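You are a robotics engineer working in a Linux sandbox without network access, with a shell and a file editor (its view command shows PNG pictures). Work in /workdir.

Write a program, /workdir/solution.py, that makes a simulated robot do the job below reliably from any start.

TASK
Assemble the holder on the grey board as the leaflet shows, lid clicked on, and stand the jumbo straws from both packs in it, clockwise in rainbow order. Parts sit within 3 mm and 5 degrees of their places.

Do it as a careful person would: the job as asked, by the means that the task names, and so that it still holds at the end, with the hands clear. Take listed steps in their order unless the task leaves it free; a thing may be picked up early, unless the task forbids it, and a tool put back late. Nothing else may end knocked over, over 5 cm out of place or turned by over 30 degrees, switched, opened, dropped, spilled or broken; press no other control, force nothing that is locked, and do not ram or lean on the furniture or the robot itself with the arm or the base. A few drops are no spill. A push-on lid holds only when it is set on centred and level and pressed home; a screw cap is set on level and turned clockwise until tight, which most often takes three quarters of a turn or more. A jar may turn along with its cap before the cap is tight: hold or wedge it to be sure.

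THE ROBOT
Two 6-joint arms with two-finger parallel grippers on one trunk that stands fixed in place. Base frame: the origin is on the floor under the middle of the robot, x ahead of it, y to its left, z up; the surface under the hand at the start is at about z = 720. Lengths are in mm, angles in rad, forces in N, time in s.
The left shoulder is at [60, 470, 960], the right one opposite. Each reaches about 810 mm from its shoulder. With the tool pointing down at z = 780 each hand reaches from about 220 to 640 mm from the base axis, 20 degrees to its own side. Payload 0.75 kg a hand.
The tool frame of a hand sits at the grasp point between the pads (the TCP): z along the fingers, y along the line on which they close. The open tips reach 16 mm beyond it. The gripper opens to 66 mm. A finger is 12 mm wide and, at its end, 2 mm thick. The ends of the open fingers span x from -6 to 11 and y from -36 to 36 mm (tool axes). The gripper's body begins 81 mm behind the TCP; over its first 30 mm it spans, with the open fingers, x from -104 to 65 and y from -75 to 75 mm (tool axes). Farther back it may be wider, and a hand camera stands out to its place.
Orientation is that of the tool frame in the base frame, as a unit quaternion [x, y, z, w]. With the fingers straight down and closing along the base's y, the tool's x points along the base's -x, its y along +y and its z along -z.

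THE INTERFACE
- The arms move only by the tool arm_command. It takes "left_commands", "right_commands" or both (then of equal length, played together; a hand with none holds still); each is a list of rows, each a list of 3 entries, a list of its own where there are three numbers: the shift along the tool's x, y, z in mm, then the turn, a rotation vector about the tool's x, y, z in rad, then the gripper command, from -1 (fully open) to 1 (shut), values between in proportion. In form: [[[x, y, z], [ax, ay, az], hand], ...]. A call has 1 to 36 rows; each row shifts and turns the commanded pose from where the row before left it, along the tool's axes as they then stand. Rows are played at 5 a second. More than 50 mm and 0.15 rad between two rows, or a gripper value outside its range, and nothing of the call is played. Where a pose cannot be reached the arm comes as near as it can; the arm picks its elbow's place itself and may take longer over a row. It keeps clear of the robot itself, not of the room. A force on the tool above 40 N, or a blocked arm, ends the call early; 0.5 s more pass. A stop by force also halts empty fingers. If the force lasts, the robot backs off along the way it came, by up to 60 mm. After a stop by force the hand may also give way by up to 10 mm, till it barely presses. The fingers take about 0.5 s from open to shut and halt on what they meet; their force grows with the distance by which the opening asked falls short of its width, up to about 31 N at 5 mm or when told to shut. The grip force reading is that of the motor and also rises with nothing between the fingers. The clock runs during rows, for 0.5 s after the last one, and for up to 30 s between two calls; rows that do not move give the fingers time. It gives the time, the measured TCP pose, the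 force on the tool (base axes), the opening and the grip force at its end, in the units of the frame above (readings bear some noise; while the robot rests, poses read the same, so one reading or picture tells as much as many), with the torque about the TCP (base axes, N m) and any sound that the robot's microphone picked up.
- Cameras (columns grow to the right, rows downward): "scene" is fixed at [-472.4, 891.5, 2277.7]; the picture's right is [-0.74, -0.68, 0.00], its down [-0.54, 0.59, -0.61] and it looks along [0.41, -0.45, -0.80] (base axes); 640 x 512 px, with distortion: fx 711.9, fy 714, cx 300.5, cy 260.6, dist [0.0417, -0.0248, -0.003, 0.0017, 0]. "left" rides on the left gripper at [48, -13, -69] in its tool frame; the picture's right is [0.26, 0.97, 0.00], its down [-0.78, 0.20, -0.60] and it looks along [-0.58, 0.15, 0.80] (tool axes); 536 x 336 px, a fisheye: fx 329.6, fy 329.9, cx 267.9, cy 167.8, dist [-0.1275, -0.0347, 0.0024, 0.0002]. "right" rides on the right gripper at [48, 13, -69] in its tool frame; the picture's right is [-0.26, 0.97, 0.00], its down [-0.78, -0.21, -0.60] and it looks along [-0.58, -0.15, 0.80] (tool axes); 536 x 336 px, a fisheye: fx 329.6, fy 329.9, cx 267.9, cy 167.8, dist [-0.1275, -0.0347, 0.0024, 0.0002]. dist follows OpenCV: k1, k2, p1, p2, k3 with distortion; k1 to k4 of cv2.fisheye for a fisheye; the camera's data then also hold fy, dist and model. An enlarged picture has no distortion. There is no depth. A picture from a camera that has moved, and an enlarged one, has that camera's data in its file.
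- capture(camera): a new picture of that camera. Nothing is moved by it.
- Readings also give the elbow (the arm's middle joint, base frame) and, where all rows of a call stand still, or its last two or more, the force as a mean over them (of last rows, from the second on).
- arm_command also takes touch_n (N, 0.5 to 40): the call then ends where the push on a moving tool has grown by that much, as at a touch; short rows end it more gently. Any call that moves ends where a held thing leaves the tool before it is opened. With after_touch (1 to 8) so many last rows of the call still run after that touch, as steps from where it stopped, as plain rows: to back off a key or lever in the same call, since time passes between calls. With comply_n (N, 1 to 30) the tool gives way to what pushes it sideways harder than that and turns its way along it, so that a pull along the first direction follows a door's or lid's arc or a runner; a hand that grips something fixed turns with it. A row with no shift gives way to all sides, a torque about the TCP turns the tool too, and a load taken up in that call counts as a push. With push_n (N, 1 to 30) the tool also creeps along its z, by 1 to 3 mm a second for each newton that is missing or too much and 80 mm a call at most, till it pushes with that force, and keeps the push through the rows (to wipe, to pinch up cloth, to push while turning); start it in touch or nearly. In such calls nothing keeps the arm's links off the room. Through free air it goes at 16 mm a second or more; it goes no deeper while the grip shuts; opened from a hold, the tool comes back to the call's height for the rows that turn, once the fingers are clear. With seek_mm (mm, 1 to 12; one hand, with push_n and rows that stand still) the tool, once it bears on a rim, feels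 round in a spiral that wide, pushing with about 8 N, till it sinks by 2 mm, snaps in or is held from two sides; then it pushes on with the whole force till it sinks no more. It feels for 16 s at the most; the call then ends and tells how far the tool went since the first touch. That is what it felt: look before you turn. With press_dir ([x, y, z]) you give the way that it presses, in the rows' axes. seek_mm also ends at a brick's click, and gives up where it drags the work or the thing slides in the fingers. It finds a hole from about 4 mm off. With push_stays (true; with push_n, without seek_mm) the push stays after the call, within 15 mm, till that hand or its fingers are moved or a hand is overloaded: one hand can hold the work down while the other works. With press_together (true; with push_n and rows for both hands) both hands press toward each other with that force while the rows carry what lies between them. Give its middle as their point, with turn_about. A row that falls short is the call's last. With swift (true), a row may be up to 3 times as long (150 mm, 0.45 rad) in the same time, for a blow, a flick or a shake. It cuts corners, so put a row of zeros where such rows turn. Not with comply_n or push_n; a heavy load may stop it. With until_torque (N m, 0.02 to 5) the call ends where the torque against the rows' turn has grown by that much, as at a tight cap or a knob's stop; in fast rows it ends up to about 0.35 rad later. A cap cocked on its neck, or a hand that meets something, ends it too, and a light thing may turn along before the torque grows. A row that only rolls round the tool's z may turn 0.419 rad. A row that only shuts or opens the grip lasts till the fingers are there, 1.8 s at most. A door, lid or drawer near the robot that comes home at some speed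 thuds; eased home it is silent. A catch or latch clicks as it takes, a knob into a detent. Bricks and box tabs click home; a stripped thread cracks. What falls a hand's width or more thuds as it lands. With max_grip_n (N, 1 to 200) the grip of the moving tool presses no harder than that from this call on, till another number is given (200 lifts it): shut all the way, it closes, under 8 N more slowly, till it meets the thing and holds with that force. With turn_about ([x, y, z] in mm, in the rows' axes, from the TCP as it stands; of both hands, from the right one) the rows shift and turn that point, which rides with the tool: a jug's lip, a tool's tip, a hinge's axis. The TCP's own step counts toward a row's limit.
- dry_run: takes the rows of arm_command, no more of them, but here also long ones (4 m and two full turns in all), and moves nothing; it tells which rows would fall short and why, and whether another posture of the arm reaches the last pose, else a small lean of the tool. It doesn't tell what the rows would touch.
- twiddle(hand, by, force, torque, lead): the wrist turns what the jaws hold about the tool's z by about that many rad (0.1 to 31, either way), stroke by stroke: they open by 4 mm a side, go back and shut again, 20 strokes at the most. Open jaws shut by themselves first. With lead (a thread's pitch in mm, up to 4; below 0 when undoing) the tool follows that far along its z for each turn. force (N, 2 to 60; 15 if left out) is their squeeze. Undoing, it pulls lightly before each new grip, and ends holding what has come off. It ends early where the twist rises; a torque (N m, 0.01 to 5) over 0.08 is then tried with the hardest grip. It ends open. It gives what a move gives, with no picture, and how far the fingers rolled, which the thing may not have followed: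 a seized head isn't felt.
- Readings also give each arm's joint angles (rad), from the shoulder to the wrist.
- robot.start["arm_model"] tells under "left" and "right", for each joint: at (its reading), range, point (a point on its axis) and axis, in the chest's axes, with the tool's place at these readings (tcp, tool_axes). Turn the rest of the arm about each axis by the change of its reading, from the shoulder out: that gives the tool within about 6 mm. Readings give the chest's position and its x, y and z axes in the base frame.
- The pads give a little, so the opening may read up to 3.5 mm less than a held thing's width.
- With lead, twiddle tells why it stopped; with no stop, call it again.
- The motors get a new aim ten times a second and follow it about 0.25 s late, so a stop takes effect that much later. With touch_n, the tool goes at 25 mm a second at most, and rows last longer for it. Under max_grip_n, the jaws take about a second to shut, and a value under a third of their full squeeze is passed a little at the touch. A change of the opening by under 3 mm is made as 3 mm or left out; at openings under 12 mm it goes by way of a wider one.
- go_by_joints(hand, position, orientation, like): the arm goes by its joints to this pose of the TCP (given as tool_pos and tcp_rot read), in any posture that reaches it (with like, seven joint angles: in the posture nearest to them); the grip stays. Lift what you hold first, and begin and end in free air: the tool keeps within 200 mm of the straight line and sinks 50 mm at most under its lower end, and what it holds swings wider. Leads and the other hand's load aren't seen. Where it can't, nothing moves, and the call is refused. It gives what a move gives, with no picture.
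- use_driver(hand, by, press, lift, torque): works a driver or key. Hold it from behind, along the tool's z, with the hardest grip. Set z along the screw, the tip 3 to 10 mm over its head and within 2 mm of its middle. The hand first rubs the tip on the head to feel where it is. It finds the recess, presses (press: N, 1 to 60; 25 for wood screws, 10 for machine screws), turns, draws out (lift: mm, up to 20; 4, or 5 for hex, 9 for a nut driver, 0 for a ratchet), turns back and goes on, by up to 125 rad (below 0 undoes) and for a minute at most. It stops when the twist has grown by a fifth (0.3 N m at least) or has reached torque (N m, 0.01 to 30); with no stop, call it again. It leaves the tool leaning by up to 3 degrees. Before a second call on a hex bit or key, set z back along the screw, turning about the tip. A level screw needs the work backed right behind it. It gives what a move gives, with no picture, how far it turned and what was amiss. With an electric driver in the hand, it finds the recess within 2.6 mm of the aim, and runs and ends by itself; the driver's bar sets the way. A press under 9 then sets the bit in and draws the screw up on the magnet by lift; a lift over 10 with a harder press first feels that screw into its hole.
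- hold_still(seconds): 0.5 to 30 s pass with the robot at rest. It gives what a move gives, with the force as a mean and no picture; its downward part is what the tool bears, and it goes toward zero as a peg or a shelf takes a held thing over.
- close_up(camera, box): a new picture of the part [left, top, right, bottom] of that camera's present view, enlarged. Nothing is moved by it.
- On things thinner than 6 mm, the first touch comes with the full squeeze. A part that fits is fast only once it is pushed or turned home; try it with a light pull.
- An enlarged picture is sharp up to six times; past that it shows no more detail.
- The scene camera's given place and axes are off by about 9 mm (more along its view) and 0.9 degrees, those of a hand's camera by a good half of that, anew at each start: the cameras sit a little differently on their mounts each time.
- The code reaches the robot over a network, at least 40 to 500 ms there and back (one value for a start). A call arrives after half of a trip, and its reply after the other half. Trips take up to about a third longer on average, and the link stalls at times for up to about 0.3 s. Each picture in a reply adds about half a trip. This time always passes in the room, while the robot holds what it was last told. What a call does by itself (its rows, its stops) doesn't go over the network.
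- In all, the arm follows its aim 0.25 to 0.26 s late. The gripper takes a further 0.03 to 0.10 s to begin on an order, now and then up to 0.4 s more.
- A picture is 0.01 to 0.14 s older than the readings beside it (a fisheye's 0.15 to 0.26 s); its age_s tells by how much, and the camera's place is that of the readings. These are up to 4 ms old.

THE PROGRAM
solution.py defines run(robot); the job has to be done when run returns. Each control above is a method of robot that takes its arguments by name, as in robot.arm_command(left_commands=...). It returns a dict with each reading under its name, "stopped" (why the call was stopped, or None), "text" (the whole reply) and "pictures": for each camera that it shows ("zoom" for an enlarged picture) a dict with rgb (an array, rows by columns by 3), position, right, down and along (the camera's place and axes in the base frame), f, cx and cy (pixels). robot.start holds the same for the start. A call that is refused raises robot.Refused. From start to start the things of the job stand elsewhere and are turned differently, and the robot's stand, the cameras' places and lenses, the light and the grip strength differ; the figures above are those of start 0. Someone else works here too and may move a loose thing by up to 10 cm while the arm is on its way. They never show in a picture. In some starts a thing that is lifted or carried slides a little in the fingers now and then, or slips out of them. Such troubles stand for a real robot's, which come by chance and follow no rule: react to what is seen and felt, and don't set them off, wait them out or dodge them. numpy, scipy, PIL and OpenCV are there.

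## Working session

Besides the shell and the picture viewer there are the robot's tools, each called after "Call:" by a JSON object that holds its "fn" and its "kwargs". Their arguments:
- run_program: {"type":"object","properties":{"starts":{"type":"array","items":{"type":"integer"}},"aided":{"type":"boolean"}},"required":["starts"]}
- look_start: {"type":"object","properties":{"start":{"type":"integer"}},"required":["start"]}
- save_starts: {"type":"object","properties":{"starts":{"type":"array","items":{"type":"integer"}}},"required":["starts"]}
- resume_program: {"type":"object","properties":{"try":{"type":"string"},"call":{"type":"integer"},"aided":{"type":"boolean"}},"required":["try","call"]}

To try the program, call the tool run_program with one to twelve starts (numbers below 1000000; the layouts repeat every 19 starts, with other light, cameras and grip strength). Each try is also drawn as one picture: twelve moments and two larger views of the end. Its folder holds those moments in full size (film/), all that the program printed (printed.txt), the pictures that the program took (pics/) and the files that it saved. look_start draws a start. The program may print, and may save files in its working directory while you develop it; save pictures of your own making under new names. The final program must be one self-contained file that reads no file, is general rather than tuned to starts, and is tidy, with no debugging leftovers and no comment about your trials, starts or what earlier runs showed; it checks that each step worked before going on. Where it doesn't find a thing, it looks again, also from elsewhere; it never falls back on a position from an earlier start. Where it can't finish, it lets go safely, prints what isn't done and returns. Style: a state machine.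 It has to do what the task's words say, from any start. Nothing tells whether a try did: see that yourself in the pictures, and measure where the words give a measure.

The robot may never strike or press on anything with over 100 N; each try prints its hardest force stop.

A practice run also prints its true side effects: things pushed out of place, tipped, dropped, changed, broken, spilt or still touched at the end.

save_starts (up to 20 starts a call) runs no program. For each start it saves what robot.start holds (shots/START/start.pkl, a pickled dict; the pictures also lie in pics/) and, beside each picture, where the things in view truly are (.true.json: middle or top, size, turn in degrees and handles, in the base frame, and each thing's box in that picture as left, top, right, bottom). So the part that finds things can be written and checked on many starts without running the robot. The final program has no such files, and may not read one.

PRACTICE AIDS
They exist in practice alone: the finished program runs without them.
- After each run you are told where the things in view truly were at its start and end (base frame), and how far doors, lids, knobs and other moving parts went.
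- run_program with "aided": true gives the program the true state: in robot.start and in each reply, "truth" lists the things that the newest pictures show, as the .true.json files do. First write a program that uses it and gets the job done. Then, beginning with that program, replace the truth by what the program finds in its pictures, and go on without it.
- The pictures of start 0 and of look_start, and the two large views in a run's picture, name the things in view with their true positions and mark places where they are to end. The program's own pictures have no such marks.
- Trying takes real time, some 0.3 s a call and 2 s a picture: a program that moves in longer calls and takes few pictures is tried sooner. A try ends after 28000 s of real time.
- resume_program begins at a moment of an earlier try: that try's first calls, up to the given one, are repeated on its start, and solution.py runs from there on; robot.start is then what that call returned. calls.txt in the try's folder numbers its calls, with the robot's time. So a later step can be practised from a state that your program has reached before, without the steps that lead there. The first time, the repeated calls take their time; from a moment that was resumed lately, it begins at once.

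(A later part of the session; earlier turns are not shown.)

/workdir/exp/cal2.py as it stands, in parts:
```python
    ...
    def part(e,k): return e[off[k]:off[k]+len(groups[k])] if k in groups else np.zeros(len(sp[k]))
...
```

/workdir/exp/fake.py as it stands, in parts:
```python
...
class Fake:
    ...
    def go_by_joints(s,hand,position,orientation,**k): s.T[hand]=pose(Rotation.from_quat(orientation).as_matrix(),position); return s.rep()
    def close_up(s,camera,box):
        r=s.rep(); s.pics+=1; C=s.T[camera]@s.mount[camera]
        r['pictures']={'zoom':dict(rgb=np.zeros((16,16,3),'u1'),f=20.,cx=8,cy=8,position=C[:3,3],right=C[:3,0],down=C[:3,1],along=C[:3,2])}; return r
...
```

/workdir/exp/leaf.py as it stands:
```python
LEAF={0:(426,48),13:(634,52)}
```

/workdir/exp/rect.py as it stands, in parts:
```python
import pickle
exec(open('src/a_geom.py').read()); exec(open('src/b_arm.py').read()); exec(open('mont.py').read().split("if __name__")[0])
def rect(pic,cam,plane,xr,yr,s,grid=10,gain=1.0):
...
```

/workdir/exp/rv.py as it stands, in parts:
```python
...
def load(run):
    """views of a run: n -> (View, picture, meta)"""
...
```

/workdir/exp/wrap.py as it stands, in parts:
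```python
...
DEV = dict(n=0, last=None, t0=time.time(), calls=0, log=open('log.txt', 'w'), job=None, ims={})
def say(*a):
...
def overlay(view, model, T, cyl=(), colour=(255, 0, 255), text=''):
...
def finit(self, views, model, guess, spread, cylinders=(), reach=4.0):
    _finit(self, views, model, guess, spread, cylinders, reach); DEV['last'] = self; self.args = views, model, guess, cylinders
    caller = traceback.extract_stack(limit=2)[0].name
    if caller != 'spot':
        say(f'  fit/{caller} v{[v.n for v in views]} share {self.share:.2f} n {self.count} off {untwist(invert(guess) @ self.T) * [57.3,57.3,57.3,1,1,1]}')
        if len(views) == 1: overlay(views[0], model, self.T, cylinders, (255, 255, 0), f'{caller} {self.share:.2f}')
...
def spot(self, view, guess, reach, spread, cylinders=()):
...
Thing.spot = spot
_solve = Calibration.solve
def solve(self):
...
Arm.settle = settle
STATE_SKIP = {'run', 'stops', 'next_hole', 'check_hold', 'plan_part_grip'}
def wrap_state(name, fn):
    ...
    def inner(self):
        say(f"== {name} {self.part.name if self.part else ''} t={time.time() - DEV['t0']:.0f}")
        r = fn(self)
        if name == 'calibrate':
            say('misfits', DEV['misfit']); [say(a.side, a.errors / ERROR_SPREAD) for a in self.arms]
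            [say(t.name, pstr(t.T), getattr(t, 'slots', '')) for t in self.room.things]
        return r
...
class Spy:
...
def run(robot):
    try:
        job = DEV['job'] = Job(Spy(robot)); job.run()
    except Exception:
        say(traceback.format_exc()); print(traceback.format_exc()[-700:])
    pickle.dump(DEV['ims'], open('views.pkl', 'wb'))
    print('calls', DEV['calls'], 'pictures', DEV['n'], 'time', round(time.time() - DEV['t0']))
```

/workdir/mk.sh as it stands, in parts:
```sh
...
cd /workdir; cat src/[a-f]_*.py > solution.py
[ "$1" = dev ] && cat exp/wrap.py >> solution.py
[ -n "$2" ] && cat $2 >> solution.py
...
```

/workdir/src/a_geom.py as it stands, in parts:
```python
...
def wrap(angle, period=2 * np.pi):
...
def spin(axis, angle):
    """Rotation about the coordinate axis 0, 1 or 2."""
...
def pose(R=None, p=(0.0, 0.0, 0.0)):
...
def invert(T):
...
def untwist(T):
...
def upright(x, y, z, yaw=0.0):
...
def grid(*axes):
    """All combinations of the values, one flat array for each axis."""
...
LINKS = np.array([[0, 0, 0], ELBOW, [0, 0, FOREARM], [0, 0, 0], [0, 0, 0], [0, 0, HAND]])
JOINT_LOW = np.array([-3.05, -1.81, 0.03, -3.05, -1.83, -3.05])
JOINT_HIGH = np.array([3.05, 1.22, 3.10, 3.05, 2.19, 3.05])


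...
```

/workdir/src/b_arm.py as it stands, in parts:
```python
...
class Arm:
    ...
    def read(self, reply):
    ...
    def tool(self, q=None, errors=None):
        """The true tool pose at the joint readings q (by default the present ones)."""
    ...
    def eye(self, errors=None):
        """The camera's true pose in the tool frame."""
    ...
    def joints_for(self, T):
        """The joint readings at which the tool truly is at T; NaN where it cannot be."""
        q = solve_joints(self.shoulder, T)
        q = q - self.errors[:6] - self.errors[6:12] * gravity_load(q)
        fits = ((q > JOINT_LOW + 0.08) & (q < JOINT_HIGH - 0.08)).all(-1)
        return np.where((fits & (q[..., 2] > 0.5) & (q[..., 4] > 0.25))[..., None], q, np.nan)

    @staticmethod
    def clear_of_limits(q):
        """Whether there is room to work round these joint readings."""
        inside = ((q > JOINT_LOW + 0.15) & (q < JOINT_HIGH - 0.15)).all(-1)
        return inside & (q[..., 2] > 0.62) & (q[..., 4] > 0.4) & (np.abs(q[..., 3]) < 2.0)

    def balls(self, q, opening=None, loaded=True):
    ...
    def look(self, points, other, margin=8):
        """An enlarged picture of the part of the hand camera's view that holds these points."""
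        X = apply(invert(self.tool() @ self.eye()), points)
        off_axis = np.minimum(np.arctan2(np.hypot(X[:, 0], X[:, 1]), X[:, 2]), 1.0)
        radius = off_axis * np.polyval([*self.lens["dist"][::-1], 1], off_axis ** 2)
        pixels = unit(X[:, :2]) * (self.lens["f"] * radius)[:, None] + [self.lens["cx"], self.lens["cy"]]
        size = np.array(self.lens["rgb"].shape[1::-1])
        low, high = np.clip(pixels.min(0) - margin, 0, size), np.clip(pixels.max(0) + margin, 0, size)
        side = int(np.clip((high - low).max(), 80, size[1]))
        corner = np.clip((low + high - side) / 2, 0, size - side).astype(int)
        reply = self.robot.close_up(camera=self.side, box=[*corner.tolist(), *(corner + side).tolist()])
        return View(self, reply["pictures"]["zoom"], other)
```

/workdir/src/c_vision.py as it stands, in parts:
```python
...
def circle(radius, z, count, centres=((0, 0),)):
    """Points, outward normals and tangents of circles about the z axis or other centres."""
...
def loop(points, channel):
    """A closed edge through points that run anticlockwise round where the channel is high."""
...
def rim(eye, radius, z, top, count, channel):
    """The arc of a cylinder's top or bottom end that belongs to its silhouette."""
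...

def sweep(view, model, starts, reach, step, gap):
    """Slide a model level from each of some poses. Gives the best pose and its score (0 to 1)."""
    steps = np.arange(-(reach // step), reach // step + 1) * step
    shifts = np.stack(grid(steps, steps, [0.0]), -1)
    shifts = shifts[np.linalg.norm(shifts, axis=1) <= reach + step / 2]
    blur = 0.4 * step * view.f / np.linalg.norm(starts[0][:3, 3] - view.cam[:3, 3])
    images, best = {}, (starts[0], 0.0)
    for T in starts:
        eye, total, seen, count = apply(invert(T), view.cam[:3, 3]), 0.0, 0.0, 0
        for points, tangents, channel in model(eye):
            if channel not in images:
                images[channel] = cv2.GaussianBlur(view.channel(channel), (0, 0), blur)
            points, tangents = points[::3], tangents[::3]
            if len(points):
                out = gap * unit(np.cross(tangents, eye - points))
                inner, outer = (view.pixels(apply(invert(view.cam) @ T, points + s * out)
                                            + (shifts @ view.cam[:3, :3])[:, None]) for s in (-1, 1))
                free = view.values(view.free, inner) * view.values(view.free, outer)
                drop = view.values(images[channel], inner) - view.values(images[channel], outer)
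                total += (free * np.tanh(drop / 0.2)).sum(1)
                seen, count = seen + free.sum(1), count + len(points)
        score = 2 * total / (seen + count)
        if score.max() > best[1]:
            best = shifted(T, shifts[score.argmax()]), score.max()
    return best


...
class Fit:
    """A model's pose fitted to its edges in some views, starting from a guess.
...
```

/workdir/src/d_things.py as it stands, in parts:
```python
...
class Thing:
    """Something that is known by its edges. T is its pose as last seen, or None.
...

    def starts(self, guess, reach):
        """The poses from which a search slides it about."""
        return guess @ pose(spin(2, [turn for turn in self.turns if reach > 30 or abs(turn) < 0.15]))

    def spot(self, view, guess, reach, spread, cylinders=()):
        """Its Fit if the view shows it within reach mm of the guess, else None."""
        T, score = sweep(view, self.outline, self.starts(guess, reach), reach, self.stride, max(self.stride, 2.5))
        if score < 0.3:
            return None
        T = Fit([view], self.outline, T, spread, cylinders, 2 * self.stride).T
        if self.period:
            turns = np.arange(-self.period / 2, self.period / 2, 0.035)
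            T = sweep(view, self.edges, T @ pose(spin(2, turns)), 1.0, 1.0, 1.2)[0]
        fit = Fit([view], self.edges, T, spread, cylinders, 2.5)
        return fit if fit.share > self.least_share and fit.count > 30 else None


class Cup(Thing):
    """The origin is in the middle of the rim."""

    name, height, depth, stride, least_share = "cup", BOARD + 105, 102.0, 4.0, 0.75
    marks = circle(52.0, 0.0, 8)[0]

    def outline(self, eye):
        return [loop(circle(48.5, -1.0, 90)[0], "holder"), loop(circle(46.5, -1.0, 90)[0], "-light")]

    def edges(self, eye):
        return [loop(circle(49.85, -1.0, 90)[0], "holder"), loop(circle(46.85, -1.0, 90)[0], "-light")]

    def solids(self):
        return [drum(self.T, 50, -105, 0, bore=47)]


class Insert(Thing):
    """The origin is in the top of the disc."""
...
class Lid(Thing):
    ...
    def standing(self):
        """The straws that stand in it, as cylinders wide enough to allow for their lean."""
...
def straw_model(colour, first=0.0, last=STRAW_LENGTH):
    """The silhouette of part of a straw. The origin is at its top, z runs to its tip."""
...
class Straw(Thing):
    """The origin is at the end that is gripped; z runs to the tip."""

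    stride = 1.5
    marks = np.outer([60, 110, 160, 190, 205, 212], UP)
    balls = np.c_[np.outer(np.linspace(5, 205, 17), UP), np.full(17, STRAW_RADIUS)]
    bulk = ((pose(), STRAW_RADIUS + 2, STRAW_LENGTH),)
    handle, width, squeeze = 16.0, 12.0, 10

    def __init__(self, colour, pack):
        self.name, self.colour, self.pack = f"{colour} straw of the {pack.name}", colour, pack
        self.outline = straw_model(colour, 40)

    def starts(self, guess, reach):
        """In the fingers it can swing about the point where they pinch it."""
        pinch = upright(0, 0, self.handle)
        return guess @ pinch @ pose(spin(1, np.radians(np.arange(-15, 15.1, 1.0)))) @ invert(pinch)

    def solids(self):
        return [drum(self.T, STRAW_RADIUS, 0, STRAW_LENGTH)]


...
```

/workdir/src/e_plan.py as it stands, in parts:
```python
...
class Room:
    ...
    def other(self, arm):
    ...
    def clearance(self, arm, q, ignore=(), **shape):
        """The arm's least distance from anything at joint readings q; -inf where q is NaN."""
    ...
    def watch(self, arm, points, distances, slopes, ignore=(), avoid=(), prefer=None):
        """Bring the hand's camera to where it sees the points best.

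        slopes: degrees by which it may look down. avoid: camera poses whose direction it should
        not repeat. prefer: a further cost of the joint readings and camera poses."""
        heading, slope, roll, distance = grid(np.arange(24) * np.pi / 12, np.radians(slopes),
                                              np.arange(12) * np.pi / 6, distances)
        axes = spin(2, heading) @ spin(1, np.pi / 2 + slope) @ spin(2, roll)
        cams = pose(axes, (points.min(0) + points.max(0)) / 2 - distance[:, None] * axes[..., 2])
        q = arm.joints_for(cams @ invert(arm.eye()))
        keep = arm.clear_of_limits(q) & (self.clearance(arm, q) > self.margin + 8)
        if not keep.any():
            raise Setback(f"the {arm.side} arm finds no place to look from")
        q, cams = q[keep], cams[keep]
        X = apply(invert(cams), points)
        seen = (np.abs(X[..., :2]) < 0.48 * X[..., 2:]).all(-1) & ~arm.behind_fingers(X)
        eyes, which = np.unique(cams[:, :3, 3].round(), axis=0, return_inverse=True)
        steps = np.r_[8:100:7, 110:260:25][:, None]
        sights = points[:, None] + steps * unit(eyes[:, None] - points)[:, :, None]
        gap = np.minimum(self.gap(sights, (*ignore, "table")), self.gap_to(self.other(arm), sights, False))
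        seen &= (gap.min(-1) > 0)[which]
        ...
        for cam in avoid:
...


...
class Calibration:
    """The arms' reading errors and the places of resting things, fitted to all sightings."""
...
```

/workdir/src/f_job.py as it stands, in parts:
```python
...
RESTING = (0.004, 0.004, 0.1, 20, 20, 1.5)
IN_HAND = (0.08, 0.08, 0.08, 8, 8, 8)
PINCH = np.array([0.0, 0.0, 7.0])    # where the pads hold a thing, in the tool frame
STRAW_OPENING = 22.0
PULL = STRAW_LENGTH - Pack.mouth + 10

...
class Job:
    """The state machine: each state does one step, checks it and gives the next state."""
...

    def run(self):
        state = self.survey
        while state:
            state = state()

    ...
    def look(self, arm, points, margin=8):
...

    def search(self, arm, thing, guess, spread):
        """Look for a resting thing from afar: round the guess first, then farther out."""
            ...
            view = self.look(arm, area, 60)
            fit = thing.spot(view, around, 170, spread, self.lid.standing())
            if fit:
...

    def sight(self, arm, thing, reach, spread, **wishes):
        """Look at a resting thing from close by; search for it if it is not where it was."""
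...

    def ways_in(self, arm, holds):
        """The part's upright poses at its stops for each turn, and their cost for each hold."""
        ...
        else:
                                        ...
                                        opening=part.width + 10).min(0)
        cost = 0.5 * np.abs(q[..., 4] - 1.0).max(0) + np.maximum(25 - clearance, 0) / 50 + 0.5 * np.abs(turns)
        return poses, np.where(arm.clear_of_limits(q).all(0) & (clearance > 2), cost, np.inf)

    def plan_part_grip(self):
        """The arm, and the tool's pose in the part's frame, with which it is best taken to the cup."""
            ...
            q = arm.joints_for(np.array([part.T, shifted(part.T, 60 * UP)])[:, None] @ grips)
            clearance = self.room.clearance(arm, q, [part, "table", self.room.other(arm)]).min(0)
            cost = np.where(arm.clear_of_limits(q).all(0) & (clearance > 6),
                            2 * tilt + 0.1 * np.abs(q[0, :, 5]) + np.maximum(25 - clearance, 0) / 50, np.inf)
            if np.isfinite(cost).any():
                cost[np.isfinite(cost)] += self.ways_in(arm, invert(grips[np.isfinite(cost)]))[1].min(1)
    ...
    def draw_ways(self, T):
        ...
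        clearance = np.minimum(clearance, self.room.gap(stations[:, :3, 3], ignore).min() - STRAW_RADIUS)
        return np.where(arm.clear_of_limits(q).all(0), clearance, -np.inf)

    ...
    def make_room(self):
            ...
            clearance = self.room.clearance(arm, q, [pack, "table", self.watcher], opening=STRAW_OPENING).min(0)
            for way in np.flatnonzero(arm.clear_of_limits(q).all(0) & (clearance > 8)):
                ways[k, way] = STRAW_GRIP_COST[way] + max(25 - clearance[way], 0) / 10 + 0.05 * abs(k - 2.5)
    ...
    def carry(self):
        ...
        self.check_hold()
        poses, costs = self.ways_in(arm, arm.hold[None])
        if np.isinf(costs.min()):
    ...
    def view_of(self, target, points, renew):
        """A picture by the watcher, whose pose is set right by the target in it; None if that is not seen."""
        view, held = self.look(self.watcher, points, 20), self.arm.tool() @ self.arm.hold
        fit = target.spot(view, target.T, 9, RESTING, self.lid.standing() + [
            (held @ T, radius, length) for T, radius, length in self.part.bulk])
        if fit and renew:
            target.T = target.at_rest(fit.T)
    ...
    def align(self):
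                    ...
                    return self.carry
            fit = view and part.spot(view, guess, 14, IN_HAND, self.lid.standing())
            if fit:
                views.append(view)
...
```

```bash
cd /workdir; python - <<'E'
import re
def sub(f,a,b,n=1):
    s=open(f).read(); assert s.count(a)>=1,(f,a); 
    if n==1: assert s.count(a)==1,(f,a,s.count(a))
    open(f,'w').write(s.replace(a,b))
B,C,D,P,J=['src/'+x for x in ('b_arm.py','c_vision.py','d_things.py','e_plan.py','f_job.py')]
sub(B,'''    def clear_of_limits(q):
        """Whether there is room to work round these joint readings."""
        inside = ((q > JOINT_LOW + 0.15) & (q < JOINT_HIGH - 0.15)).all(-1)
        return inside & (q[..., 2] > 0.62) & (q[..., 4] > 0.4) & (np.abs(q[..., 3]) < 2.0)
''','''    def strain(q):
        """0 where there is ample room to work round these joint readings, 1 at the limits."""
        room = np.minimum(q - WORK_LOW, WORK_HIGH - q) / np.array([0.2, 0.2, 0.4, 0.3, 0.35, 0.2])
        return np.nan_to_num(np.maximum(1 - room.min(-1), 0), nan=np.inf)
''')
sub(B,'''        fits = ((q > JOINT_LOW + 0.08) & (q < JOINT_HIGH - 0.08)).all(-1)
        return np.where((fits & (q[..., 2] > 0.5) & (q[..., 4] > 0.25))[..., None], q, np.nan)
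''','''        return np.where(((q > WORK_LOW) & (q < WORK_HIGH)).all(-1, keepdims=True), q, np.nan)
''')
sub('src/a_geom.py','''JOINT_LOW = np.array([-3.05, -1.81, 0.03, -3.05, -1.83, -3.05])
JOINT_HIGH = np.array([3.05, 1.22, 3.10, 3.05, 2.19, 3.05])
''','''# The joints' ranges, less some margin and the postures with a stretched elbow or wrist.
WORK_LOW = np.array([-2.97, -1.73, 0.48, -2.3, 0.25, -2.97])
WORK_HIGH = np.array([2.97, 1.14, 3.02, 2.3, 2.11, 2.97])
''')
sub(B,'''        reply = self.robot.close_up(''','''        self.robot.hold_still(seconds=0.5)    # pictures are a little older than their readings
        reply = self.robot.close_up(''')
sub(P,'keep = arm.clear_of_limits(q) & (','keep = (arm.strain(q) < 0.65) & (')
sub(D,'''        return [loop(circle(49.85, -1.0, 90)[0], "holder"), loop(circle(46.85, -1.0, 90)[0], "-light")]''',
'''        return [rim(eye, 49.85, -1.0, True, 90, "holder"), loop(circle(46.85, -1.0, 90)[0], "-light")]''')
sub(D,'''        self.outline = straw_model(colour, 40)
''','''
    def outline(self, eye):
        return straw_model(self.colour, 40)(eye)
''')
sub(J,'''    def search(self, arm, thing, guess, spread):''','''    def cover(self, thing):
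        """Cylinders that may hide a thing: the standing straws and what the hands hold."""
        return self.lid.standing() + [(arm.tool() @ arm.hold @ T, radius, length) for arm in self.arms
                                      if arm.held not in (None, thing) for T, radius, length in arm.held.bulk]

    def search(self, arm, thing, guess, spread):''')
sub(J,'spread, self.lid.standing())','spread, self.cover(thing))',2)
sub(J,'''        view, held = self.look(self.watcher, points, 20), self.arm.tool() @ self.arm.hold
        fit = target.spot(view, target.T, 9, RESTING, self.lid.standing() + [
            (held @ T, radius, length) for T, radius, length in self.part.bulk])
''','''        view = self.look(self.watcher, points, 20)
        fit = target.spot(view, target.T, 12, RESTING, self.cover(target))
''')
sub(J,'''        cost = 0.5 * np.abs(q[..., 4] - 1.0).max(0) + np.maximum(25 - clearance, 0) / 50 + 0.5 * np.abs(turns)
        return poses, np.where(arm.clear_of_limits(q).all(0) & (clearance > 2), cost, np.inf)
''','''        cost = 0.5 * np.abs(q[..., 4] - 1.0).max(0) + np.maximum(25 - clearance, 0) / 50 + 0.5 * np.abs(turns)
        strain = arm.strain(q).max(0)
        return poses, np.where((strain < most_strain) & (clearance > -2), cost + strain ** 2, np.inf)
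''')
sub(J,'def ways_in(self, arm, holds):','def ways_in(self, arm, holds, most_strain=0.7):')
sub(J,'poses, costs = self.ways_in(arm, arm.hold[None])','poses, costs = self.ways_in(arm, arm.hold[None], 1.0)')
sub(J,'''            clearance = self.room.clearance(arm, q, [part, "table", self.room.other(arm)]).min(0)
            cost = np.where(arm.clear_of_limits(q).all(0) & (clearance > 6),
                            2 * tilt + 0.1 * np.abs(q[0, :, 5]) + np.maximum(25 - clearance, 0) / 50, np.inf)
''','''            clearance = self.room.clearance(arm, q, [part, "table", self.room.other(arm)],
                                            opening=part.width + 24).min(0)
            strain = arm.strain(q).max(0)
            cost = 2 * tilt + 0.1 * np.abs(q[0, :, 5]) + np.maximum(25 - clearance, 0) / 50 + strain ** 2
            cost = np.where((strain < 0.7) & (clearance > 6), cost, np.inf)
''')
sub(J,'np.where(arm.clear_of_limits(q).all(0), clearance, -np.inf)','np.where(arm.strain(q).max(0) < 0.7, clearance, -np.inf)')
sub(J,'np.flatnonzero(arm.clear_of_limits(q).all(0) & (clearance > 8))','np.flatnonzero((arm.strain(q).max(0) < 0.7) & (clearance > 8))')
W='exp/wrap.py'
sub(W,'''        r = fn(self)
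        if name == 'calibrate':''','''        if name != 'survey': dump(self, name)
        r = fn(self)
        if name == 'calibrate':''')
sub(W,'''STATE_SKIP =''','''import io, zlib, base64
class Pk(pickle.Pickler):
    def persistent_id(s, o):
        if isinstance(o, Spy): return 'robot'
        if isinstance(o, type) and globals().get(o.__name__) is o and o.__module__ == __name__: return 'class ' + o.__name__
        if isinstance(o, np.ndarray) and o.dtype == np.uint8 and o.ndim == 3: return 'img %d %d' % o.shape[:2]
class Upk(pickle.Unpickler):
    def persistent_load(s, i):
        return s.robot if i == 'robot' else globals()[i[6:]] if i.startswith('class') else np.zeros((*map(int, i.split()[1:]), 3), 'u1')
def dump(job, name):
    b = io.BytesIO(); Pk(b).dump((job, name, DEV['calls'])); open(f"state_{DEV['calls']:04d}_{name}.pkl", 'wb').write(zlib.compress(b.getvalue()))
def undump(data, robot):
    u = Upk(io.BytesIO(zlib.decompress(data))); u.robot = robot; return u.load()
RESUME = None
STATE_SKIP =''')
sub(W,'''        job = DEV['job'] = Job(Spy(robot)); job.run()
''','''        if RESUME:
            job, name, DEV['calls'] = undump(base64.b64decode(RESUME), Spy(robot)); DEV['job'] = job
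            if 'on_resume' in globals(): name = on_resume(job, name) or name
            job.run(getattr(job, name))
        else:
            job = DEV['job'] = Job(Spy(robot)); job.run()
''')
sub(W,"print(traceback.format_exc()[-700:])","print(traceback.format_exc()[-300:])")
sub(J,'''    def run(self):
        state = self.survey
''','''    def run(self, state=None):
        state = state or self.survey
''')
E
cat > res.sh <<'E'
#!/bin/bash
# res.sh runs/X/state_N_name.pkl [extra.py]
cd /workdir; python -c "
import base64,sys; print('RESUME = %r'%base64.b64encode(open('$1','rb').read()).decode())" > /tmp/resume.py
[ -n "$2" ] && cat $2 >> /tmp/resume.py
./mk.sh dev /tmp/resume.py
E
chmod +x res.sh; grep -n "JOINT_LOW\|JOINT_HIGH\|clear_of_limits" src/*.py exp/fake*.py; ./mk.sh dev; OMP_NUM_THREADS=1 timeout 200 python exp/fake.py 7 2>&1 | tail -8 | cut -c1-200
```

```text
1601 solution.py
    return arm.look(points, self.room.other(arm), margin)
           ~~~~~~~~^^^^^^^^^^^^^^^^^^^^^^^^^^^^^^^^^^^^^^
  File "/workdir/src/b_arm.py", line 170, in look
    self.robot.hold_still(seconds=0.5)    # pictures are a little older than their readings
    ^^^^^^^^^^^^^^^^^^^^^
AttributeError: 'Fake' object has no attribute 'hold_still'

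7 6 calls 0 pics 29 rows 0 s
```

```bash
cd /workdir; sed -i 's/^    def close_up(s,camera,box):/    def hold_still(s,seconds): return s.rep()\n&/' exp/fake.py; cat exp/fakehook.py | head -30; OMP_NUM_THREADS=1 timeout 200 python exp/fake.py 7 2>&1 | tail -8 | cut -c1-200
```

```text
say=lambda *a:None
def _press(self):
    lid=self.lid; lid.height=840; self.steer(np.zeros(3),np.array([*self.cup.T[:2,3],840]),5,1); lid.T=lid.at_rest(self.arm.tool()@self.arm.hold); self.let_go(40)
    self.room.things.remove(self.cup); self.room.things.remove(self.insert); return self.check_lid
if os.environ.get('P','1')=='1': Job.press_lid=_press
_close=Job.close_on
def close_on(self,part,grip,opening):
    f.job.part.width=part.width
    if isinstance(part,Straw):
        k=np.argmin(np.abs(STRAW_GRIPS-grip).sum((1,2))); print(f'{part.colour[0]}{self.arm.side[0].upper()}{np.degrees(TILTS[k]):.0f}/{np.degrees(ROLLS[k]):.0f}',end=' ')
    else: print(part.name,self.arm.side,round(np.degrees(np.arccos(-grip[2,2]))),end=' ')
    _close(self,part,grip,opening)
Job.close_on=close_on
_mr=Job.make_room
def make_room(self):
    r=_mr(self); p=self.part.pack; print('MOVE',(apply(p.T,p.middle)-apply(p.home,p.middle))[:2].round(),round(np.degrees(wrap(heading_of(p.T[:3,0])-heading_of(p.home[:3,0])))),end=' '); return r
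Job.make_room=make_room
insert right 15 lid left 25 rL0/0 rR20/0 oL0/-14 oR20/14 yL0/0 yR20/0 gL0/-14 gR20/0 pL20/0 MOVE [-10.   0.] -3 bL0/-14 bR20/0 pL0/0 pR20/0 7 673 calls 117 pics 3747 rows 25 s
```

Call:
{"fn": "run_program", "kwargs": {"starts": [7,5]}}

```text
start 7: the program ran to its end; ended at 308 s after 141 calls; force stops 0; side effects: sh drain is still touched; picture: runs/014_start7/film.png
truly, at the start (base frame, mm): straw holder middle [470.0, -40.0, 778.0], turned -92.0 degrees; drain insert middle [465.0, -175.0, 770.0], turned -92.0 degrees; jumbo straw middle [425.0, 308.0, 737.0], turned 88.0 degrees; jumbo straw middle [453.0, 308.0, 737.0], turned 88.0 degrees; jumbo straw middle [481.0, 307.0, 737.0], turned 88.0 degrees; jumbo straw middle [509.0, 306.0, 737.0], turned 88.0 degrees; jumbo straw middle [537.0, 305.0, 737.0], turned 88.0 degrees; jumbo straw middle [565.0, 305.0, 737.0], turned 88.0 degrees; jumbo straw middle [417.0, -418.0, 737.0], turned -87.0 degrees; jumbo straw middle [445.0, -417.0, 737.0], turned -87.0 degrees; jumbo straw middle [473.0, -416.0, 737.0], turned -87.0 degrees; jumbo straw middle [501.0, -415.0, 737.0], turned -87.0 degrees; jumbo straw middle [529.0, -413.0, 737.0], turned -87.0 degrees; jumbo straw middle [557.0, -412.0, 737.0], turned -87.0 degrees; holder lid middle [474.0, 97.0, 746.0], turned -92.0 degrees; parts board middle [470.0, -40.0, 723.0], turned -92.0 degrees
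truly, at the end (base frame, mm): straw holder middle [470.0, -40.0, 778.0], turned -92.0 degrees; drain insert middle [468.0, -40.0, 900.0], turned -92.0 degrees; jumbo straw middle [425.0, 308.0, 737.0], turned 88.0 degrees; jumbo straw middle [453.0, 308.0, 737.0], turned 88.0 degrees; jumbo straw middle [481.0, 307.0, 737.0], turned 88.0 degrees; jumbo straw middle [509.0, 306.0, 737.0], turned 88.0 degrees; jumbo straw middle [537.0, 305.0, 737.0], turned 88.0 degrees; jumbo straw middle [565.0, 305.0, 737.0], turned 88.0 degrees; jumbo straw middle [417.0, -418.0, 737.0], turned -87.0 degrees; jumbo straw middle [445.0, -417.0, 737.0], turned -87.0 degrees; jumbo straw middle [473.0, -416.0, 737.0], turned -87.0 degrees; jumbo straw middle [501.0, -415.0, 737.0], turned -87.0 degrees; jumbo straw middle [529.0, -413.0, 737.0], turned -87.0 degrees; jumbo straw middle [557.0, -412.0, 737.0], turned -87.0 degrees; holder lid middle [474.0, 97.0, 746.0], turned -92.0 degrees; parts board middle [470.0, -40.0, 723.0], turned -92.0 degrees
      ~~~~~~~^^
  File "solution.py", line 1037, in run
    state = state()
  File "solution.py", line 1567, in inner
    r = fn(self)
  File "solution.py", line 1362, in align
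    raise Setback(f"the {part.name} is not seen in the fingers")
<run_path>.Setback: the insert is not seen in the fingers

calls 141 pictures 39 time 214

start 5: the program ran to its end; ended at 285 s after 144 calls; force stops 0; side effects: sh drain is still touched; picture: runs/014_start5/film.png
truly, at the start (base frame, mm): straw holder middle [420.0, 36.0, 778.0], turned -94.0 degrees; drain insert middle [410.0, -99.0, 770.0], turned -94.0 degrees; jumbo straw middle [358.0, 419.0, 737.0], turned 80.0 degrees; jumbo straw middle [385.0, 414.0, 737.0], turned 80.0 degrees; jumbo straw middle [413.0, 409.0, 737.0], turned 80.0 degrees; jumbo straw middle [440.0, 404.0, 737.0], turned 80.0 degrees; jumbo straw middle [468.0, 399.0, 737.0], turned 80.0 degrees; jumbo straw middle [495.0, 394.0, 737.0], turned 80.0 degrees; jumbo straw middle [409.0, -326.0, 737.0], turned -93.0 degrees; jumbo straw middle [437.0, -328.0, 737.0], turned -93.0 degrees; jumbo straw middle [465.0, -329.0, 737.0], turned -93.0 degrees; jumbo straw middle [492.0, -330.0, 737.0], turned -93.0 degrees; jumbo straw middle [520.0, -332.0, 737.0], turned -93.0 degrees; jumbo straw middle [548.0, -333.0, 737.0], turned -93.0 degrees; holder lid middle [430.0, 172.0, 746.0], turned -94.0 degrees; parts board middle [420.0, 36.0, 723.0], turned -94.0 degrees
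truly, at the end (base frame, mm): straw holder middle [420.0, 36.0, 778.0], turned -94.0 degrees; drain insert middle [417.0, 36.0, 897.0], turned -94.0 degrees; jumbo straw middle [358.0, 419.0, 737.0], turned 80.0 degrees; jumbo straw middle [385.0, 414.0, 737.0], turned 80.0 degrees; jumbo straw middle [413.0, 409.0, 737.0], turned 80.0 degrees; jumbo straw middle [440.0, 404.0, 737.0], turned 80.0 degrees; jumbo straw middle [468.0, 399.0, 737.0], turned 80.0 degrees; jumbo straw middle [495.0, 394.0, 737.0], turned 80.0 degrees; jumbo straw middle [409.0, -326.0, 737.0], turned -93.0 degrees; jumbo straw middle [437.0, -328.0, 737.0], turned -93.0 degrees; jumbo straw middle [465.0, -329.0, 737.0], turned -93.0 degrees; jumbo straw middle [492.0, -330.0, 737.0], turned -93.0 degrees; jumbo straw middle [520.0, -332.0, 737.0], turned -93.0 degrees; jumbo straw middle [548.0, -333.0, 737.0], turned -93.0 degrees; holder lid middle [430.0, 172.0, 746.0], turned -94.0 degrees; parts board middle [420.0, 36.0, 723.0], turned -94.0 degrees
      ~~~~~~~^^
  File "solution.py", line 1037, in run
    state = state()
  File "solution.py", line 1567, in inner
    r = fn(self)
  File "solution.py", line 1362, in align
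    raise Setback(f"the {part.name} is not seen in the fingers")
<run_path>.Setback: the insert is not seen in the fingers

calls 144 pictures 39 time 214
```

```bash
cd /workdir; cat > lg.sh <<'E'
#!/bin/bash
# lg.sh run [from-pattern] [lines]
grep -v "^  File\|^    " /workdir/runs/$1/log.txt | cut -c1-${W:-170} | sed -n "/${2:-== choose}/,\$p" | head -${3:-60}
E
chmod +x lg.sh; for s in 7 5; do grep misfits runs/014_start$s/log.txt | cut -c1-200; ./lg.sh 014_start$s; done; python mont.py v/m.png 4 450x450 runs/014_start{5,7}/o0{36,37,38,39}.jpg
```

```text
[110] misfits [0.6 0.4 0.2 0.1 0.2 0.3 0.2 0.7 0.6 0.6 0.5 0.6 0.6 0.8 0.5 0.8 0.7 0.6 0.8 0.9 0.3 0.3 0.2 0.1 0.3 0.3 0.6 0.3 0.2]
[110] == choose  t=167
[110] == pick_part insert t=167
[114]   v34 right cup: ok share 0.91 n 130 at [469.7 -36.3 831. ] off [ 0.1 -0.  -0.  -0.   0.1  0. ]
[117]   v35 right insert: ok share 0.97 n 339 at [ 466.1 -171.6  734.1] off [ 0.  -0.1 -0.   0.1  0.   0.1]
[120]   settle True in 0: [ 0.9 -0.  -0.8] -> [ 0.9 -0.  -0.8]
[122]   settle True in 1: [1.8 1.5 1.5] -> [0.1 0.2 0.5]
[123]   settle True in 0: [-0.2  0.2  0.3] -> [-0.2  0.2  0.3]
[125] == carry insert t=181
[127] == align insert t=185
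[130]   v36 left cup: ok share 1.00 n 70 at [469.4 -35.6 831.3] off [ 0.1 -0.1 -0.  -0.  -0.8  0.3]
[130]   v36 left insert: BAD share 0.24 n 84 at [467.2 -36.3 861.4] off [ 0.5 -5.3 64.3 -1.3  2.  -2.1]
[133]   v37 left cup: ok share 0.95 n 70 at [469.3 -34.9 831.4] off [ 0.5 -0.  -0.  -0.3 -0.7  0.4]
[133]   v37 left insert: BAD share 0.27 n 97 at [460.3 -38.1 855.8] off [-5.7  1.5 50.7  0.5 -4.7 -7.7]
[138]   v38 left cup: ok share 0.92 n 72 at [469.6 -35.5 831.5] off [-0.2 -0.2  0.   0.   0.6  0.5]
[138]   v38 left insert: BAD share 0.18 n 65 at [453.2 -27.4 862.1] off [ -0.3   5.2  58.6 -10.  -12.1  -1.4]
[141]   v39 left cup: ok share 0.93 n 76 at [470.6 -35.9 831.7] off [-0.   0.2 -0.  -0.7  0.8  0.7]
[141]   v39 left insert: no sweep hit
[141]   SETBACK the insert is not seen in the fingers
[141] Traceback (most recent call last):
<run_path>.Setback: the insert is not seen in the fingers

[108] misfits [0.5 0.5 0.4 0.2 0.2 0.2 0.5 0.5 0.5 0.5 1.3 0.3 0.3 0.5 0.8 0.4 0.6 0.3 0.3 0.2 0.3 0.3 0.4 0.5 0.5 0.4 0.6 0.5 0.2]
[108] == choose  t=162
[108] == pick_part insert t=162
[112]   v34 right cup: ok share 0.84 n 120 at [422.7  34.3 831.7] off [-0.   0.  -0.   0.3  0.2  0.7]
[115]   v35 right insert: ok share 0.96 n 340 at [412.1 -99.8 734.3] off [-0.1 -0.1 -0.  -0.4 -0.1  0.3]
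[118]   settle True in 0: [-0.3 -1.  -0.8] -> [-0.3 -1.  -0.8]
[121]   settle True in 2: [0.1 1.7 2.6] -> [0.2 0.1 0.7]
[124]   settle True in 2: [ 0.3 -0.4 -4.4] -> [ 0.2 -0.9  0.4]
[126] == carry insert t=177
[128] == align insert t=181
[131]   v36 left cup: ok share 1.00 n 73 at [422.9  35.  830.4] off [-0.   0.2 -0.  -0.5 -0.5 -1.3]
[131]   v36 left insert: BAD share 0.29 n 104 at [426.4  25.9 851. ] off [  4.2  -5.3  63.3   6.1   5.9 -11.4]
[135]   v37 left cup: ok share 0.83 n 59 at [423.2  34.4 829.7] off [ 0.   0.1  0.   0.   0.7 -1.3]
[135]   v37 left insert: BAD share 0.59 n 210 at [420.7  34.1 862. ] off [ 0.5  0.  65.  -1.7 -0.3 -0.5]
[140]   v38 left cup: ok share 0.94 n 62 at [421.8  34.3 830.5] off [-0.2  0.1 -0.   1.3 -0.7 -0.5]
[140]   v38 left insert: ok share 0.90 n 320 at [419.4  34.2 860.6] off [ 0.2  0.1 -0.5 -1.6 -1.5 -1.8]
[144]   v39 left cup: ok share 0.92 n 78 at [422.8  35.3 829.7] off [-0.2  0.3  0.  -1.4 -0.4 -1.3]
[144]   v39 left insert: BAD share 0.24 n 85 at [419.1  32.3 857.2] off [  5.5  -3.5 -63.6   0.2  -1.8  -5.2]
[144]   SETBACK the insert is not seen in the fingers
[144] Traceback (most recent call last):
<run_path>.Setback: the insert is not seen in the fingers
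```

View /workdir/v/m.png

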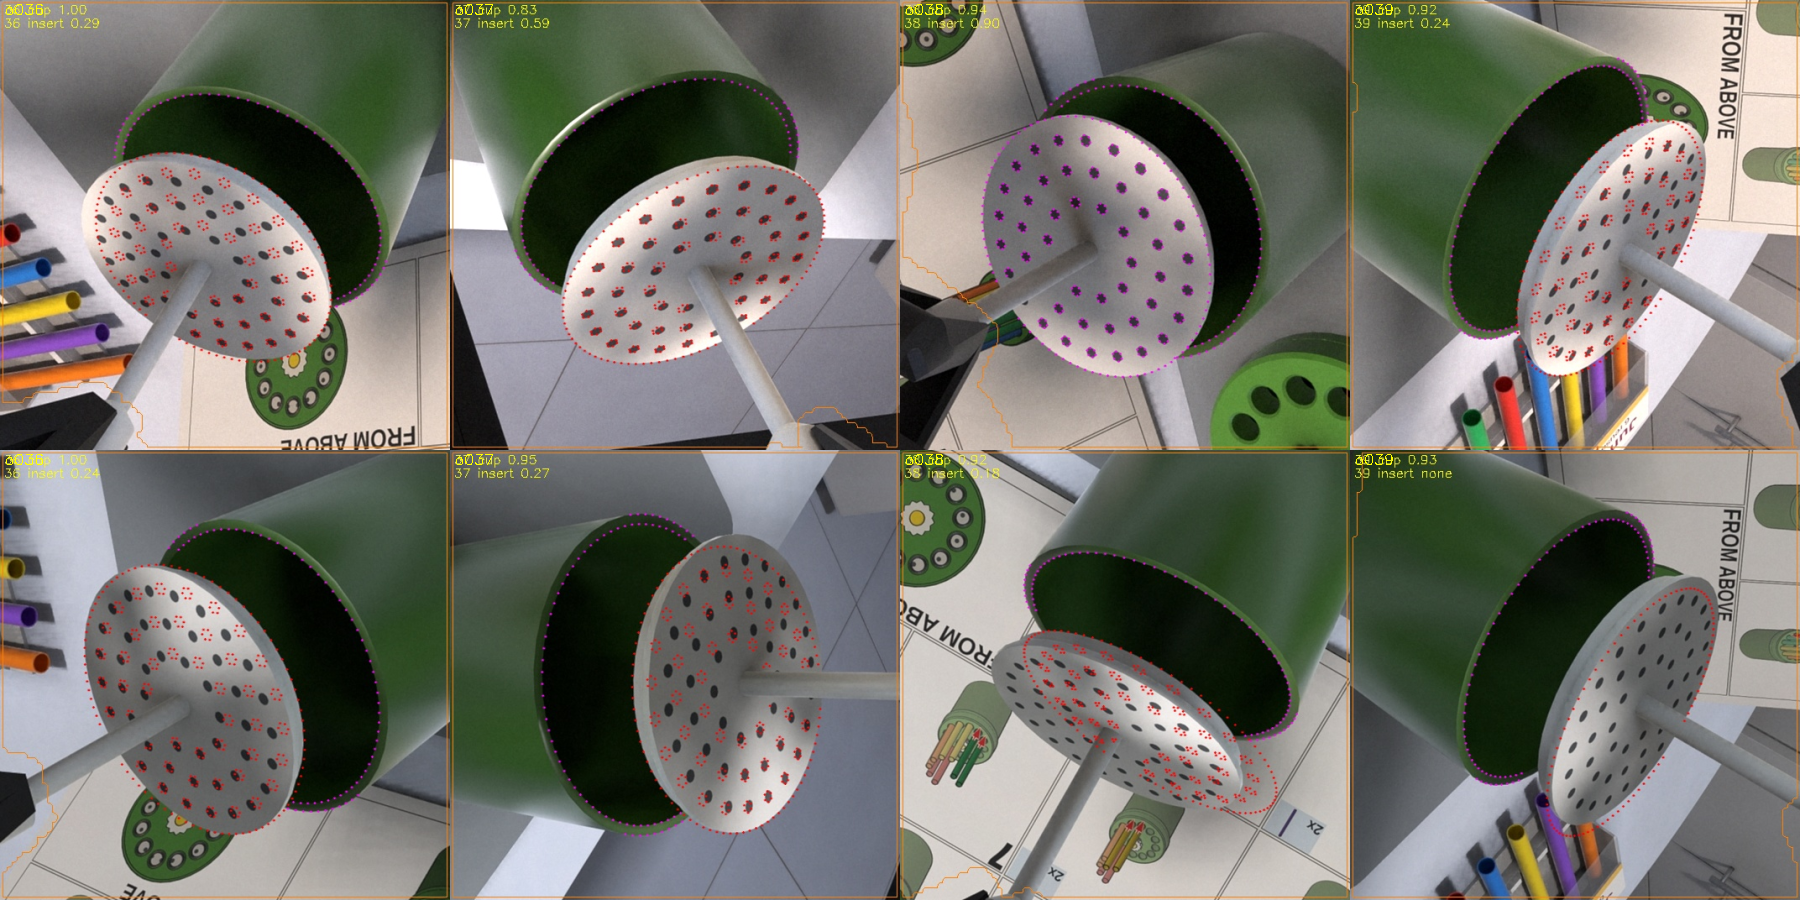

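```bash
cd /workdir; cat > exp/ed.py <<'E'
def sub(f,a,b,n=1):
    s=open(f).read(); assert s.count(a)>=1,(f,a)
    if n==1: assert s.count(a)==1,(f,a,s.count(a))
    open(f,'w').write(s.replace(a,b))
def between(f,a,b,new):
    """replace from the start of a up to (not including) b"""
    s=open(f).read(); assert s.count(a)==1,(f,a,s.count(a)); i=s.index(a); j=s.index(b,i+1); open(f,'w').write(s[:i]+new+s[j:])
A,B,C,D,P,J=['/workdir/src/'+x for x in ('a_geom.py','b_arm.py','c_vision.py','d_things.py','e_plan.py','f_job.py')]; W='/workdir/exp/wrap.py'
E
python - <<'E'
exec(open('/workdir/exp/ed.py').read())
sub(C,'''def sweep(view, model, starts, reach, step, gap):
    """Slide a model level from each of some poses. Gives the best pose and its score (0 to 1)."""
    steps = np.arange(-(reach // step), reach // step + 1) * step
    shifts = np.stack(grid(steps, steps, [0.0]), -1)
''','''def sweep(view, model, starts, reach, step, gap, across=False):
    """Slide a model from each of some poses, level or across the line of sight.

    Gives the best pose and its score (0 to 1)."""
    steps = np.arange(-(reach // step), reach // step + 1) * step
    shifts = np.stack(grid(steps, steps, [0.0]), -1) @ (view.cam[:3, :3].T if across else np.eye(3))
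''')
between(D,'''    def starts(self, guess, reach):
        """In the fingers''','    def solids','')
sub(D,'''    stride = 1.5
    marks = np.outer''','''    marks = np.outer''')
sub(D,'''        return fit if fit.share > self.least_share and fit.count > 30 else None
''','''        return fit if fit.share > self.least_share and fit.count > 30 else None

    def track(self, view, guesses, reach, spread, cylinders=()):
        """Its Fit if the view shows it near one of the guesses, and turned much like it, else None."""
        T, score = sweep(view, self.edges, guesses, reach, 1.2, 1.2, across=True)
        fit = Fit([view], self.edges, T, spread, cylinders, 2.0)
        return fit if fit.share > self.least_share and fit.count > 30 else None
''')
sub(J,'''            fit = view and part.spot(view, guess, 14, IN_HAND, self.lid.standing())
''','''            fit = view and part.track(view, arm.tool() @ SWINGS @ arm.hold, 12, IN_HAND, self.lid.standing())
''')
sub(J,'''STRAW_OPENING = 22.0
''','''SWINGS = pose(spin(1, np.radians(np.arange(-15, 15.1, 1.0))), PINCH) @ pose(p=-PINCH)    # of a thing so held
STRAW_OPENING = 22.0
''')
sub(W,'''_solve = Calibration.solve''','''_track = Thing.track
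def track(self, view, guesses, reach, spread, cylinders=()):
    t = time.time(); f = _track(self, view, guesses, reach, spread, cylinders); l = DEV['last']; guess = guesses[len(guesses) // 2]
    view.meta.setdefault('tracks', []).append((self.name, guesses, reach, spread, cylinders))
    say(f"  v{view.n} {view.arm.side} track {self.name[:14]}: {'ok' if f else 'BAD'} share {l.share:.2f} n {l.count} at {l.T[:3,3]} off {untwist(invert(guess) @ l.T) * [57.3,57.3,57.3,1,1,1]} {time.time() - t:.1f}s")
    overlay(view, self.edges, l.T, cylinders, (255, 0, 255) if f else (0, 0, 255), f'{self.name[:14]} {l.share:.2f}')
    return f
Thing.track = track
_solve = Calibration.solve''')
sub(W,"if caller != 'spot':","if caller not in ('spot', 'track'):")
E
cat > /tmp/a.py <<'E'
exec(open('/workdir/exp/rv.py').read())
np.set_printoptions(precision=1,suppress=True)
for run in ('014_start5','014_start7'):
    get=load(run)
    for n in (36,37,38,39):
        v,pic,m=get(n); name,guess,reach,spread,cyl=m['spots'][1]; t=time.time()
        pin=upright(0,0,72); G=guess@pin@pose(spin(1,np.radians(np.arange(-15,15.1,1))))@invert(pin)
        f=Insert().track(v,G,12,IN_HAND); print(run,n,f and (round(f.share,2),untwist(invert(guess)@f.T)*[57,57,57,1,1,1]),round(time.time()-t,1))
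E
OMP_NUM_THREADS=1 python /tmp/a.py; ls runs/014_start7/*.pkl
```

```text
014_start5 36 (np.float64(0.88), array([ 0.4,  0.4, -0.4, -0.9, -0.6, -1.8])) 0.1
014_start5 37 (np.float64(0.88), array([ 0.4,  0.3, -0.4, -1.5, -0.4, -1.8])) 0.1
014_start5 38 (np.float64(0.9), array([ 0.2,  0.4, -0.5, -1.5, -1.6, -2.3])) 0.1
014_start5 39 (np.float64(0.88), array([ 0.4,  0.3, -0.6, -2.3, -0.7, -3.3])) 0.1
014_start7 36 (np.float64(0.82), array([ 0.2, -0.1, -0.5, -2.1,  1.1,  1.1])) 0.1
014_start7 37 (np.float64(0.82), array([ 0.4, -0.5, -0.4, -3.4,  1.1,  1.1])) 0.1
014_start7 38 (np.float64(0.86), array([-0.2,  0.2, -0.2, -2.7,  2.1,  0.9])) 0.1
014_start7 39 (np.float64(0.83), array([ 0.3,  0.1, -0.1, -2.4,  2.8,  0.9])) 0.1
runs/014_start7/state_0044_calibrate.pkl
runs/014_start7/state_0110_choose.pkl
runs/014_start7/state_0110_pick_part.pkl
runs/014_start7/state_0125_carry.pkl
runs/014_start7/state_0127_align.pkl
runs/014_start7/views.pkl
```

```bash
cd /workdir; ./res.sh runs/014_start7/state_0127_align.pkl; sed -n 125,130p runs/014_start7/calls.txt
```

```text
1613 solution.py
125 269.4 s arm_command
126 272.5 s arm_command
127 275.0 s arm_command
128 279.1 s arm_command
129 280.4 s hold_still
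130 280.6 s close_up
```

Call:
{"fn": "resume_program", "kwargs": {"try": "014_start7", "call": 127}}

```text
start 7: the program ran to its end; ended at 399 s after 66 calls; force stops 0; side effects: sh lid is still touched; picture: runs/015_start7/film.png
truly, at the start (base frame, mm): straw holder middle [470.0, -40.0, 778.0], turned -92.0 degrees; drain insert middle [465.0, -175.0, 770.0], turned -92.0 degrees; jumbo straw middle [425.0, 308.0, 737.0], turned 88.0 degrees; jumbo straw middle [453.0, 308.0, 737.0], turned 88.0 degrees; jumbo straw middle [481.0, 307.0, 737.0], turned 88.0 degrees; jumbo straw middle [509.0, 306.0, 737.0], turned 88.0 degrees; jumbo straw middle [537.0, 305.0, 737.0], turned 88.0 degrees; jumbo straw middle [565.0, 305.0, 737.0], turned 88.0 degrees; jumbo straw middle [417.0, -418.0, 737.0], turned -87.0 degrees; jumbo straw middle [445.0, -417.0, 737.0], turned -87.0 degrees; jumbo straw middle [473.0, -416.0, 737.0], turned -87.0 degrees; jumbo straw middle [501.0, -415.0, 737.0], turned -87.0 degrees; jumbo straw middle [529.0, -413.0, 737.0], turned -87.0 degrees; jumbo straw middle [557.0, -412.0, 737.0], turned -87.0 degrees; holder lid middle [474.0, 97.0, 746.0], turned -92.0 degrees; parts board middle [470.0, -40.0, 723.0], turned -92.0 degrees
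truly, at the end (base frame, mm): straw holder middle [468.0, -41.0, 778.0], turned -92.0 degrees; drain insert middle [469.0, -40.0, 775.0], turned -91.0 degrees; jumbo straw middle [425.0, 308.0, 737.0], turned 88.0 degrees; jumbo straw middle [453.0, 308.0, 737.0], turned 88.0 degrees; jumbo straw middle [481.0, 307.0, 737.0], turned 88.0 degrees; jumbo straw middle [509.0, 306.0, 737.0], turned 88.0 degrees; jumbo straw middle [537.0, 305.0, 737.0], turned 88.0 degrees; jumbo straw middle [565.0, 305.0, 737.0], turned 88.0 degrees; jumbo straw middle [417.0, -418.0, 737.0], turned -87.0 degrees; jumbo straw middle [445.0, -417.0, 737.0], turned -87.0 degrees; jumbo straw middle [473.0, -416.0, 737.0], turned -87.0 degrees; jumbo straw middle [501.0, -415.0, 737.0], turned -87.0 degrees; jumbo straw middle [529.0, -413.0, 737.0], turned -87.0 degrees; jumbo straw middle [557.0, -412.0, 737.0], turned -87.0 degrees; holder lid middle [468.0, -41.0, 870.0], turned -92.0 degrees; parts board middle [470.0, -40.0, 723.0], turned -92.0 degrees
 1089, in locate
    view, fit = self.sight(arm, thing, 15, RESTING, prefer=prefer)
                ~~~~~~~~~~^^^^^^^^^^^^^^^^^^^^^^^^^^^^^^^^^^^^^^^^
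  File "solution.py", line 1084, in sight
    raise Setback(f"the {thing.name} is not seen clearly")
<run_path>.Setback: the cup is not seen clearly

calls 193 pictures 11 time 248
```

```bash
cd /workdir; ./lg.sh 015_start7 "== align" 70; python mont.py v/m.png 4 450x450 runs/015_start7/o0{03,04,05,06,07,08,09,10}.jpg
```

```text
[127] == align insert t=146
[130]   v1 left cup: ok share 1.00 n 70 at [469.5 -35.5 831.4] off [ 0.  -0.1 -0.  -0.2 -0.8  0.4]
[130]   v1 left track insert: ok share 0.82 n 290 at [466.4 -35.5 864.4] off [ 0.2  0.  -0.5 -2.2  1.2  0.9] 0.1s
[133]   v2 left cup: ok share 0.96 n 70 at [469.4 -35.  831.4] off [ 0.6 -0.1 -0.  -0.2 -0.5  0.4]
[133]   v2 left track insert: ok share 0.82 n 291 at [466.7 -35.2 864.3] off [ 0.2  0.1 -0.4 -2.4  1.5  0.8] 0.1s
[133]   fit/fuse v[1, 2] share 0.79 n 564 off [-0.1  0.   0.  -0.  -0.  -0.1]
[134] == set_part insert t=159
[143]   settle False in 8: [-0.8 -0.5 -1.4] -> [1.6 1.2 1.8]
[144]   settle True in 0: [ 0.1 -0.2 -3. ] -> [ 0.1 -0.2 -3. ]
[145]   settle True in 0: [-0.2 -0.5 -0.1] -> [-0.2 -0.5 -0.1]
[148]   settle True in 2: [1.6 1.  0.3] -> [-0.1 -0.4  0.9]
[151] == check_insert insert t=176
[151] == choose insert t=176
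[151] == pick_part lid t=176
[155]   v3 left cup: ok share 0.95 n 136 at [468.1 -35.7 831.8] off [ 0.5 -0.1 -0.   1.4 -0.5  0.8]
[158]   v4 left lid: ok share 0.92 n 218 at [473.2 101.2 747.2] off [-0.  -0.2 -0.1 -0.5 -0.2  0.2]
[162]   settle True in 1: [ 0.7  0.3 -3.5] -> [-0.1 -0.1  0.9]
[164]   settle True in 1: [ 0.4 -2.2  0.6] -> [-0.6  0.4  0.3]
[166]   settle True in 1: [ 1.  -0.6 -0.1] -> [ 0.8 -0.4 -0.1]
[168] == carry lid t=196
[170] == align lid t=201
[173]   v5 right cup: BAD share 0.59 n 37 at [464.7 -46.4 836.5] off [-0.5 -0.3  0.   8.   7.9  4.6]
[176]   v6 right cup: BAD share 0.67 n 29 at [465.3 -42.6 835.5] off [ 0.1 -0.1  0.   5.6  4.7  4.5]
[179]   v7 right cup: ok share 0.76 n 35 at [470.2 -39.4 830.7] off [ 0.   0.1  0.  -0.1  4.2 -0.3]
[182]   v8 right cup: BAD share 0.49 n 22 at [470.3 -41.  832.9] off [ 0.1 -0.   0.   0.6  1.5  1.9]
[185]   v9 right cup: ok share 0.82 n 37 at [468.6 -39.9 832.1] off [ 0.  -0.1 -0.   1.7 -0.3  1.1]
[189]   v10 right cup: BAD share 0.55 n 22 at [463.9 -39.1 833.8] off [ 0.  -0.1 -0.   3.8 -2.8  2.8]
[193]   v11 right cup: ok share 0.76 n 35 at [470.4 -39.9 831.9] off [ 0.1  0.   0.  -1.6  0.9  0.9]
[193]   SETBACK the cup is not seen clearly
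[193] Traceback (most recent call last):
<run_path>.Setback: the cup is not seen clearly
```

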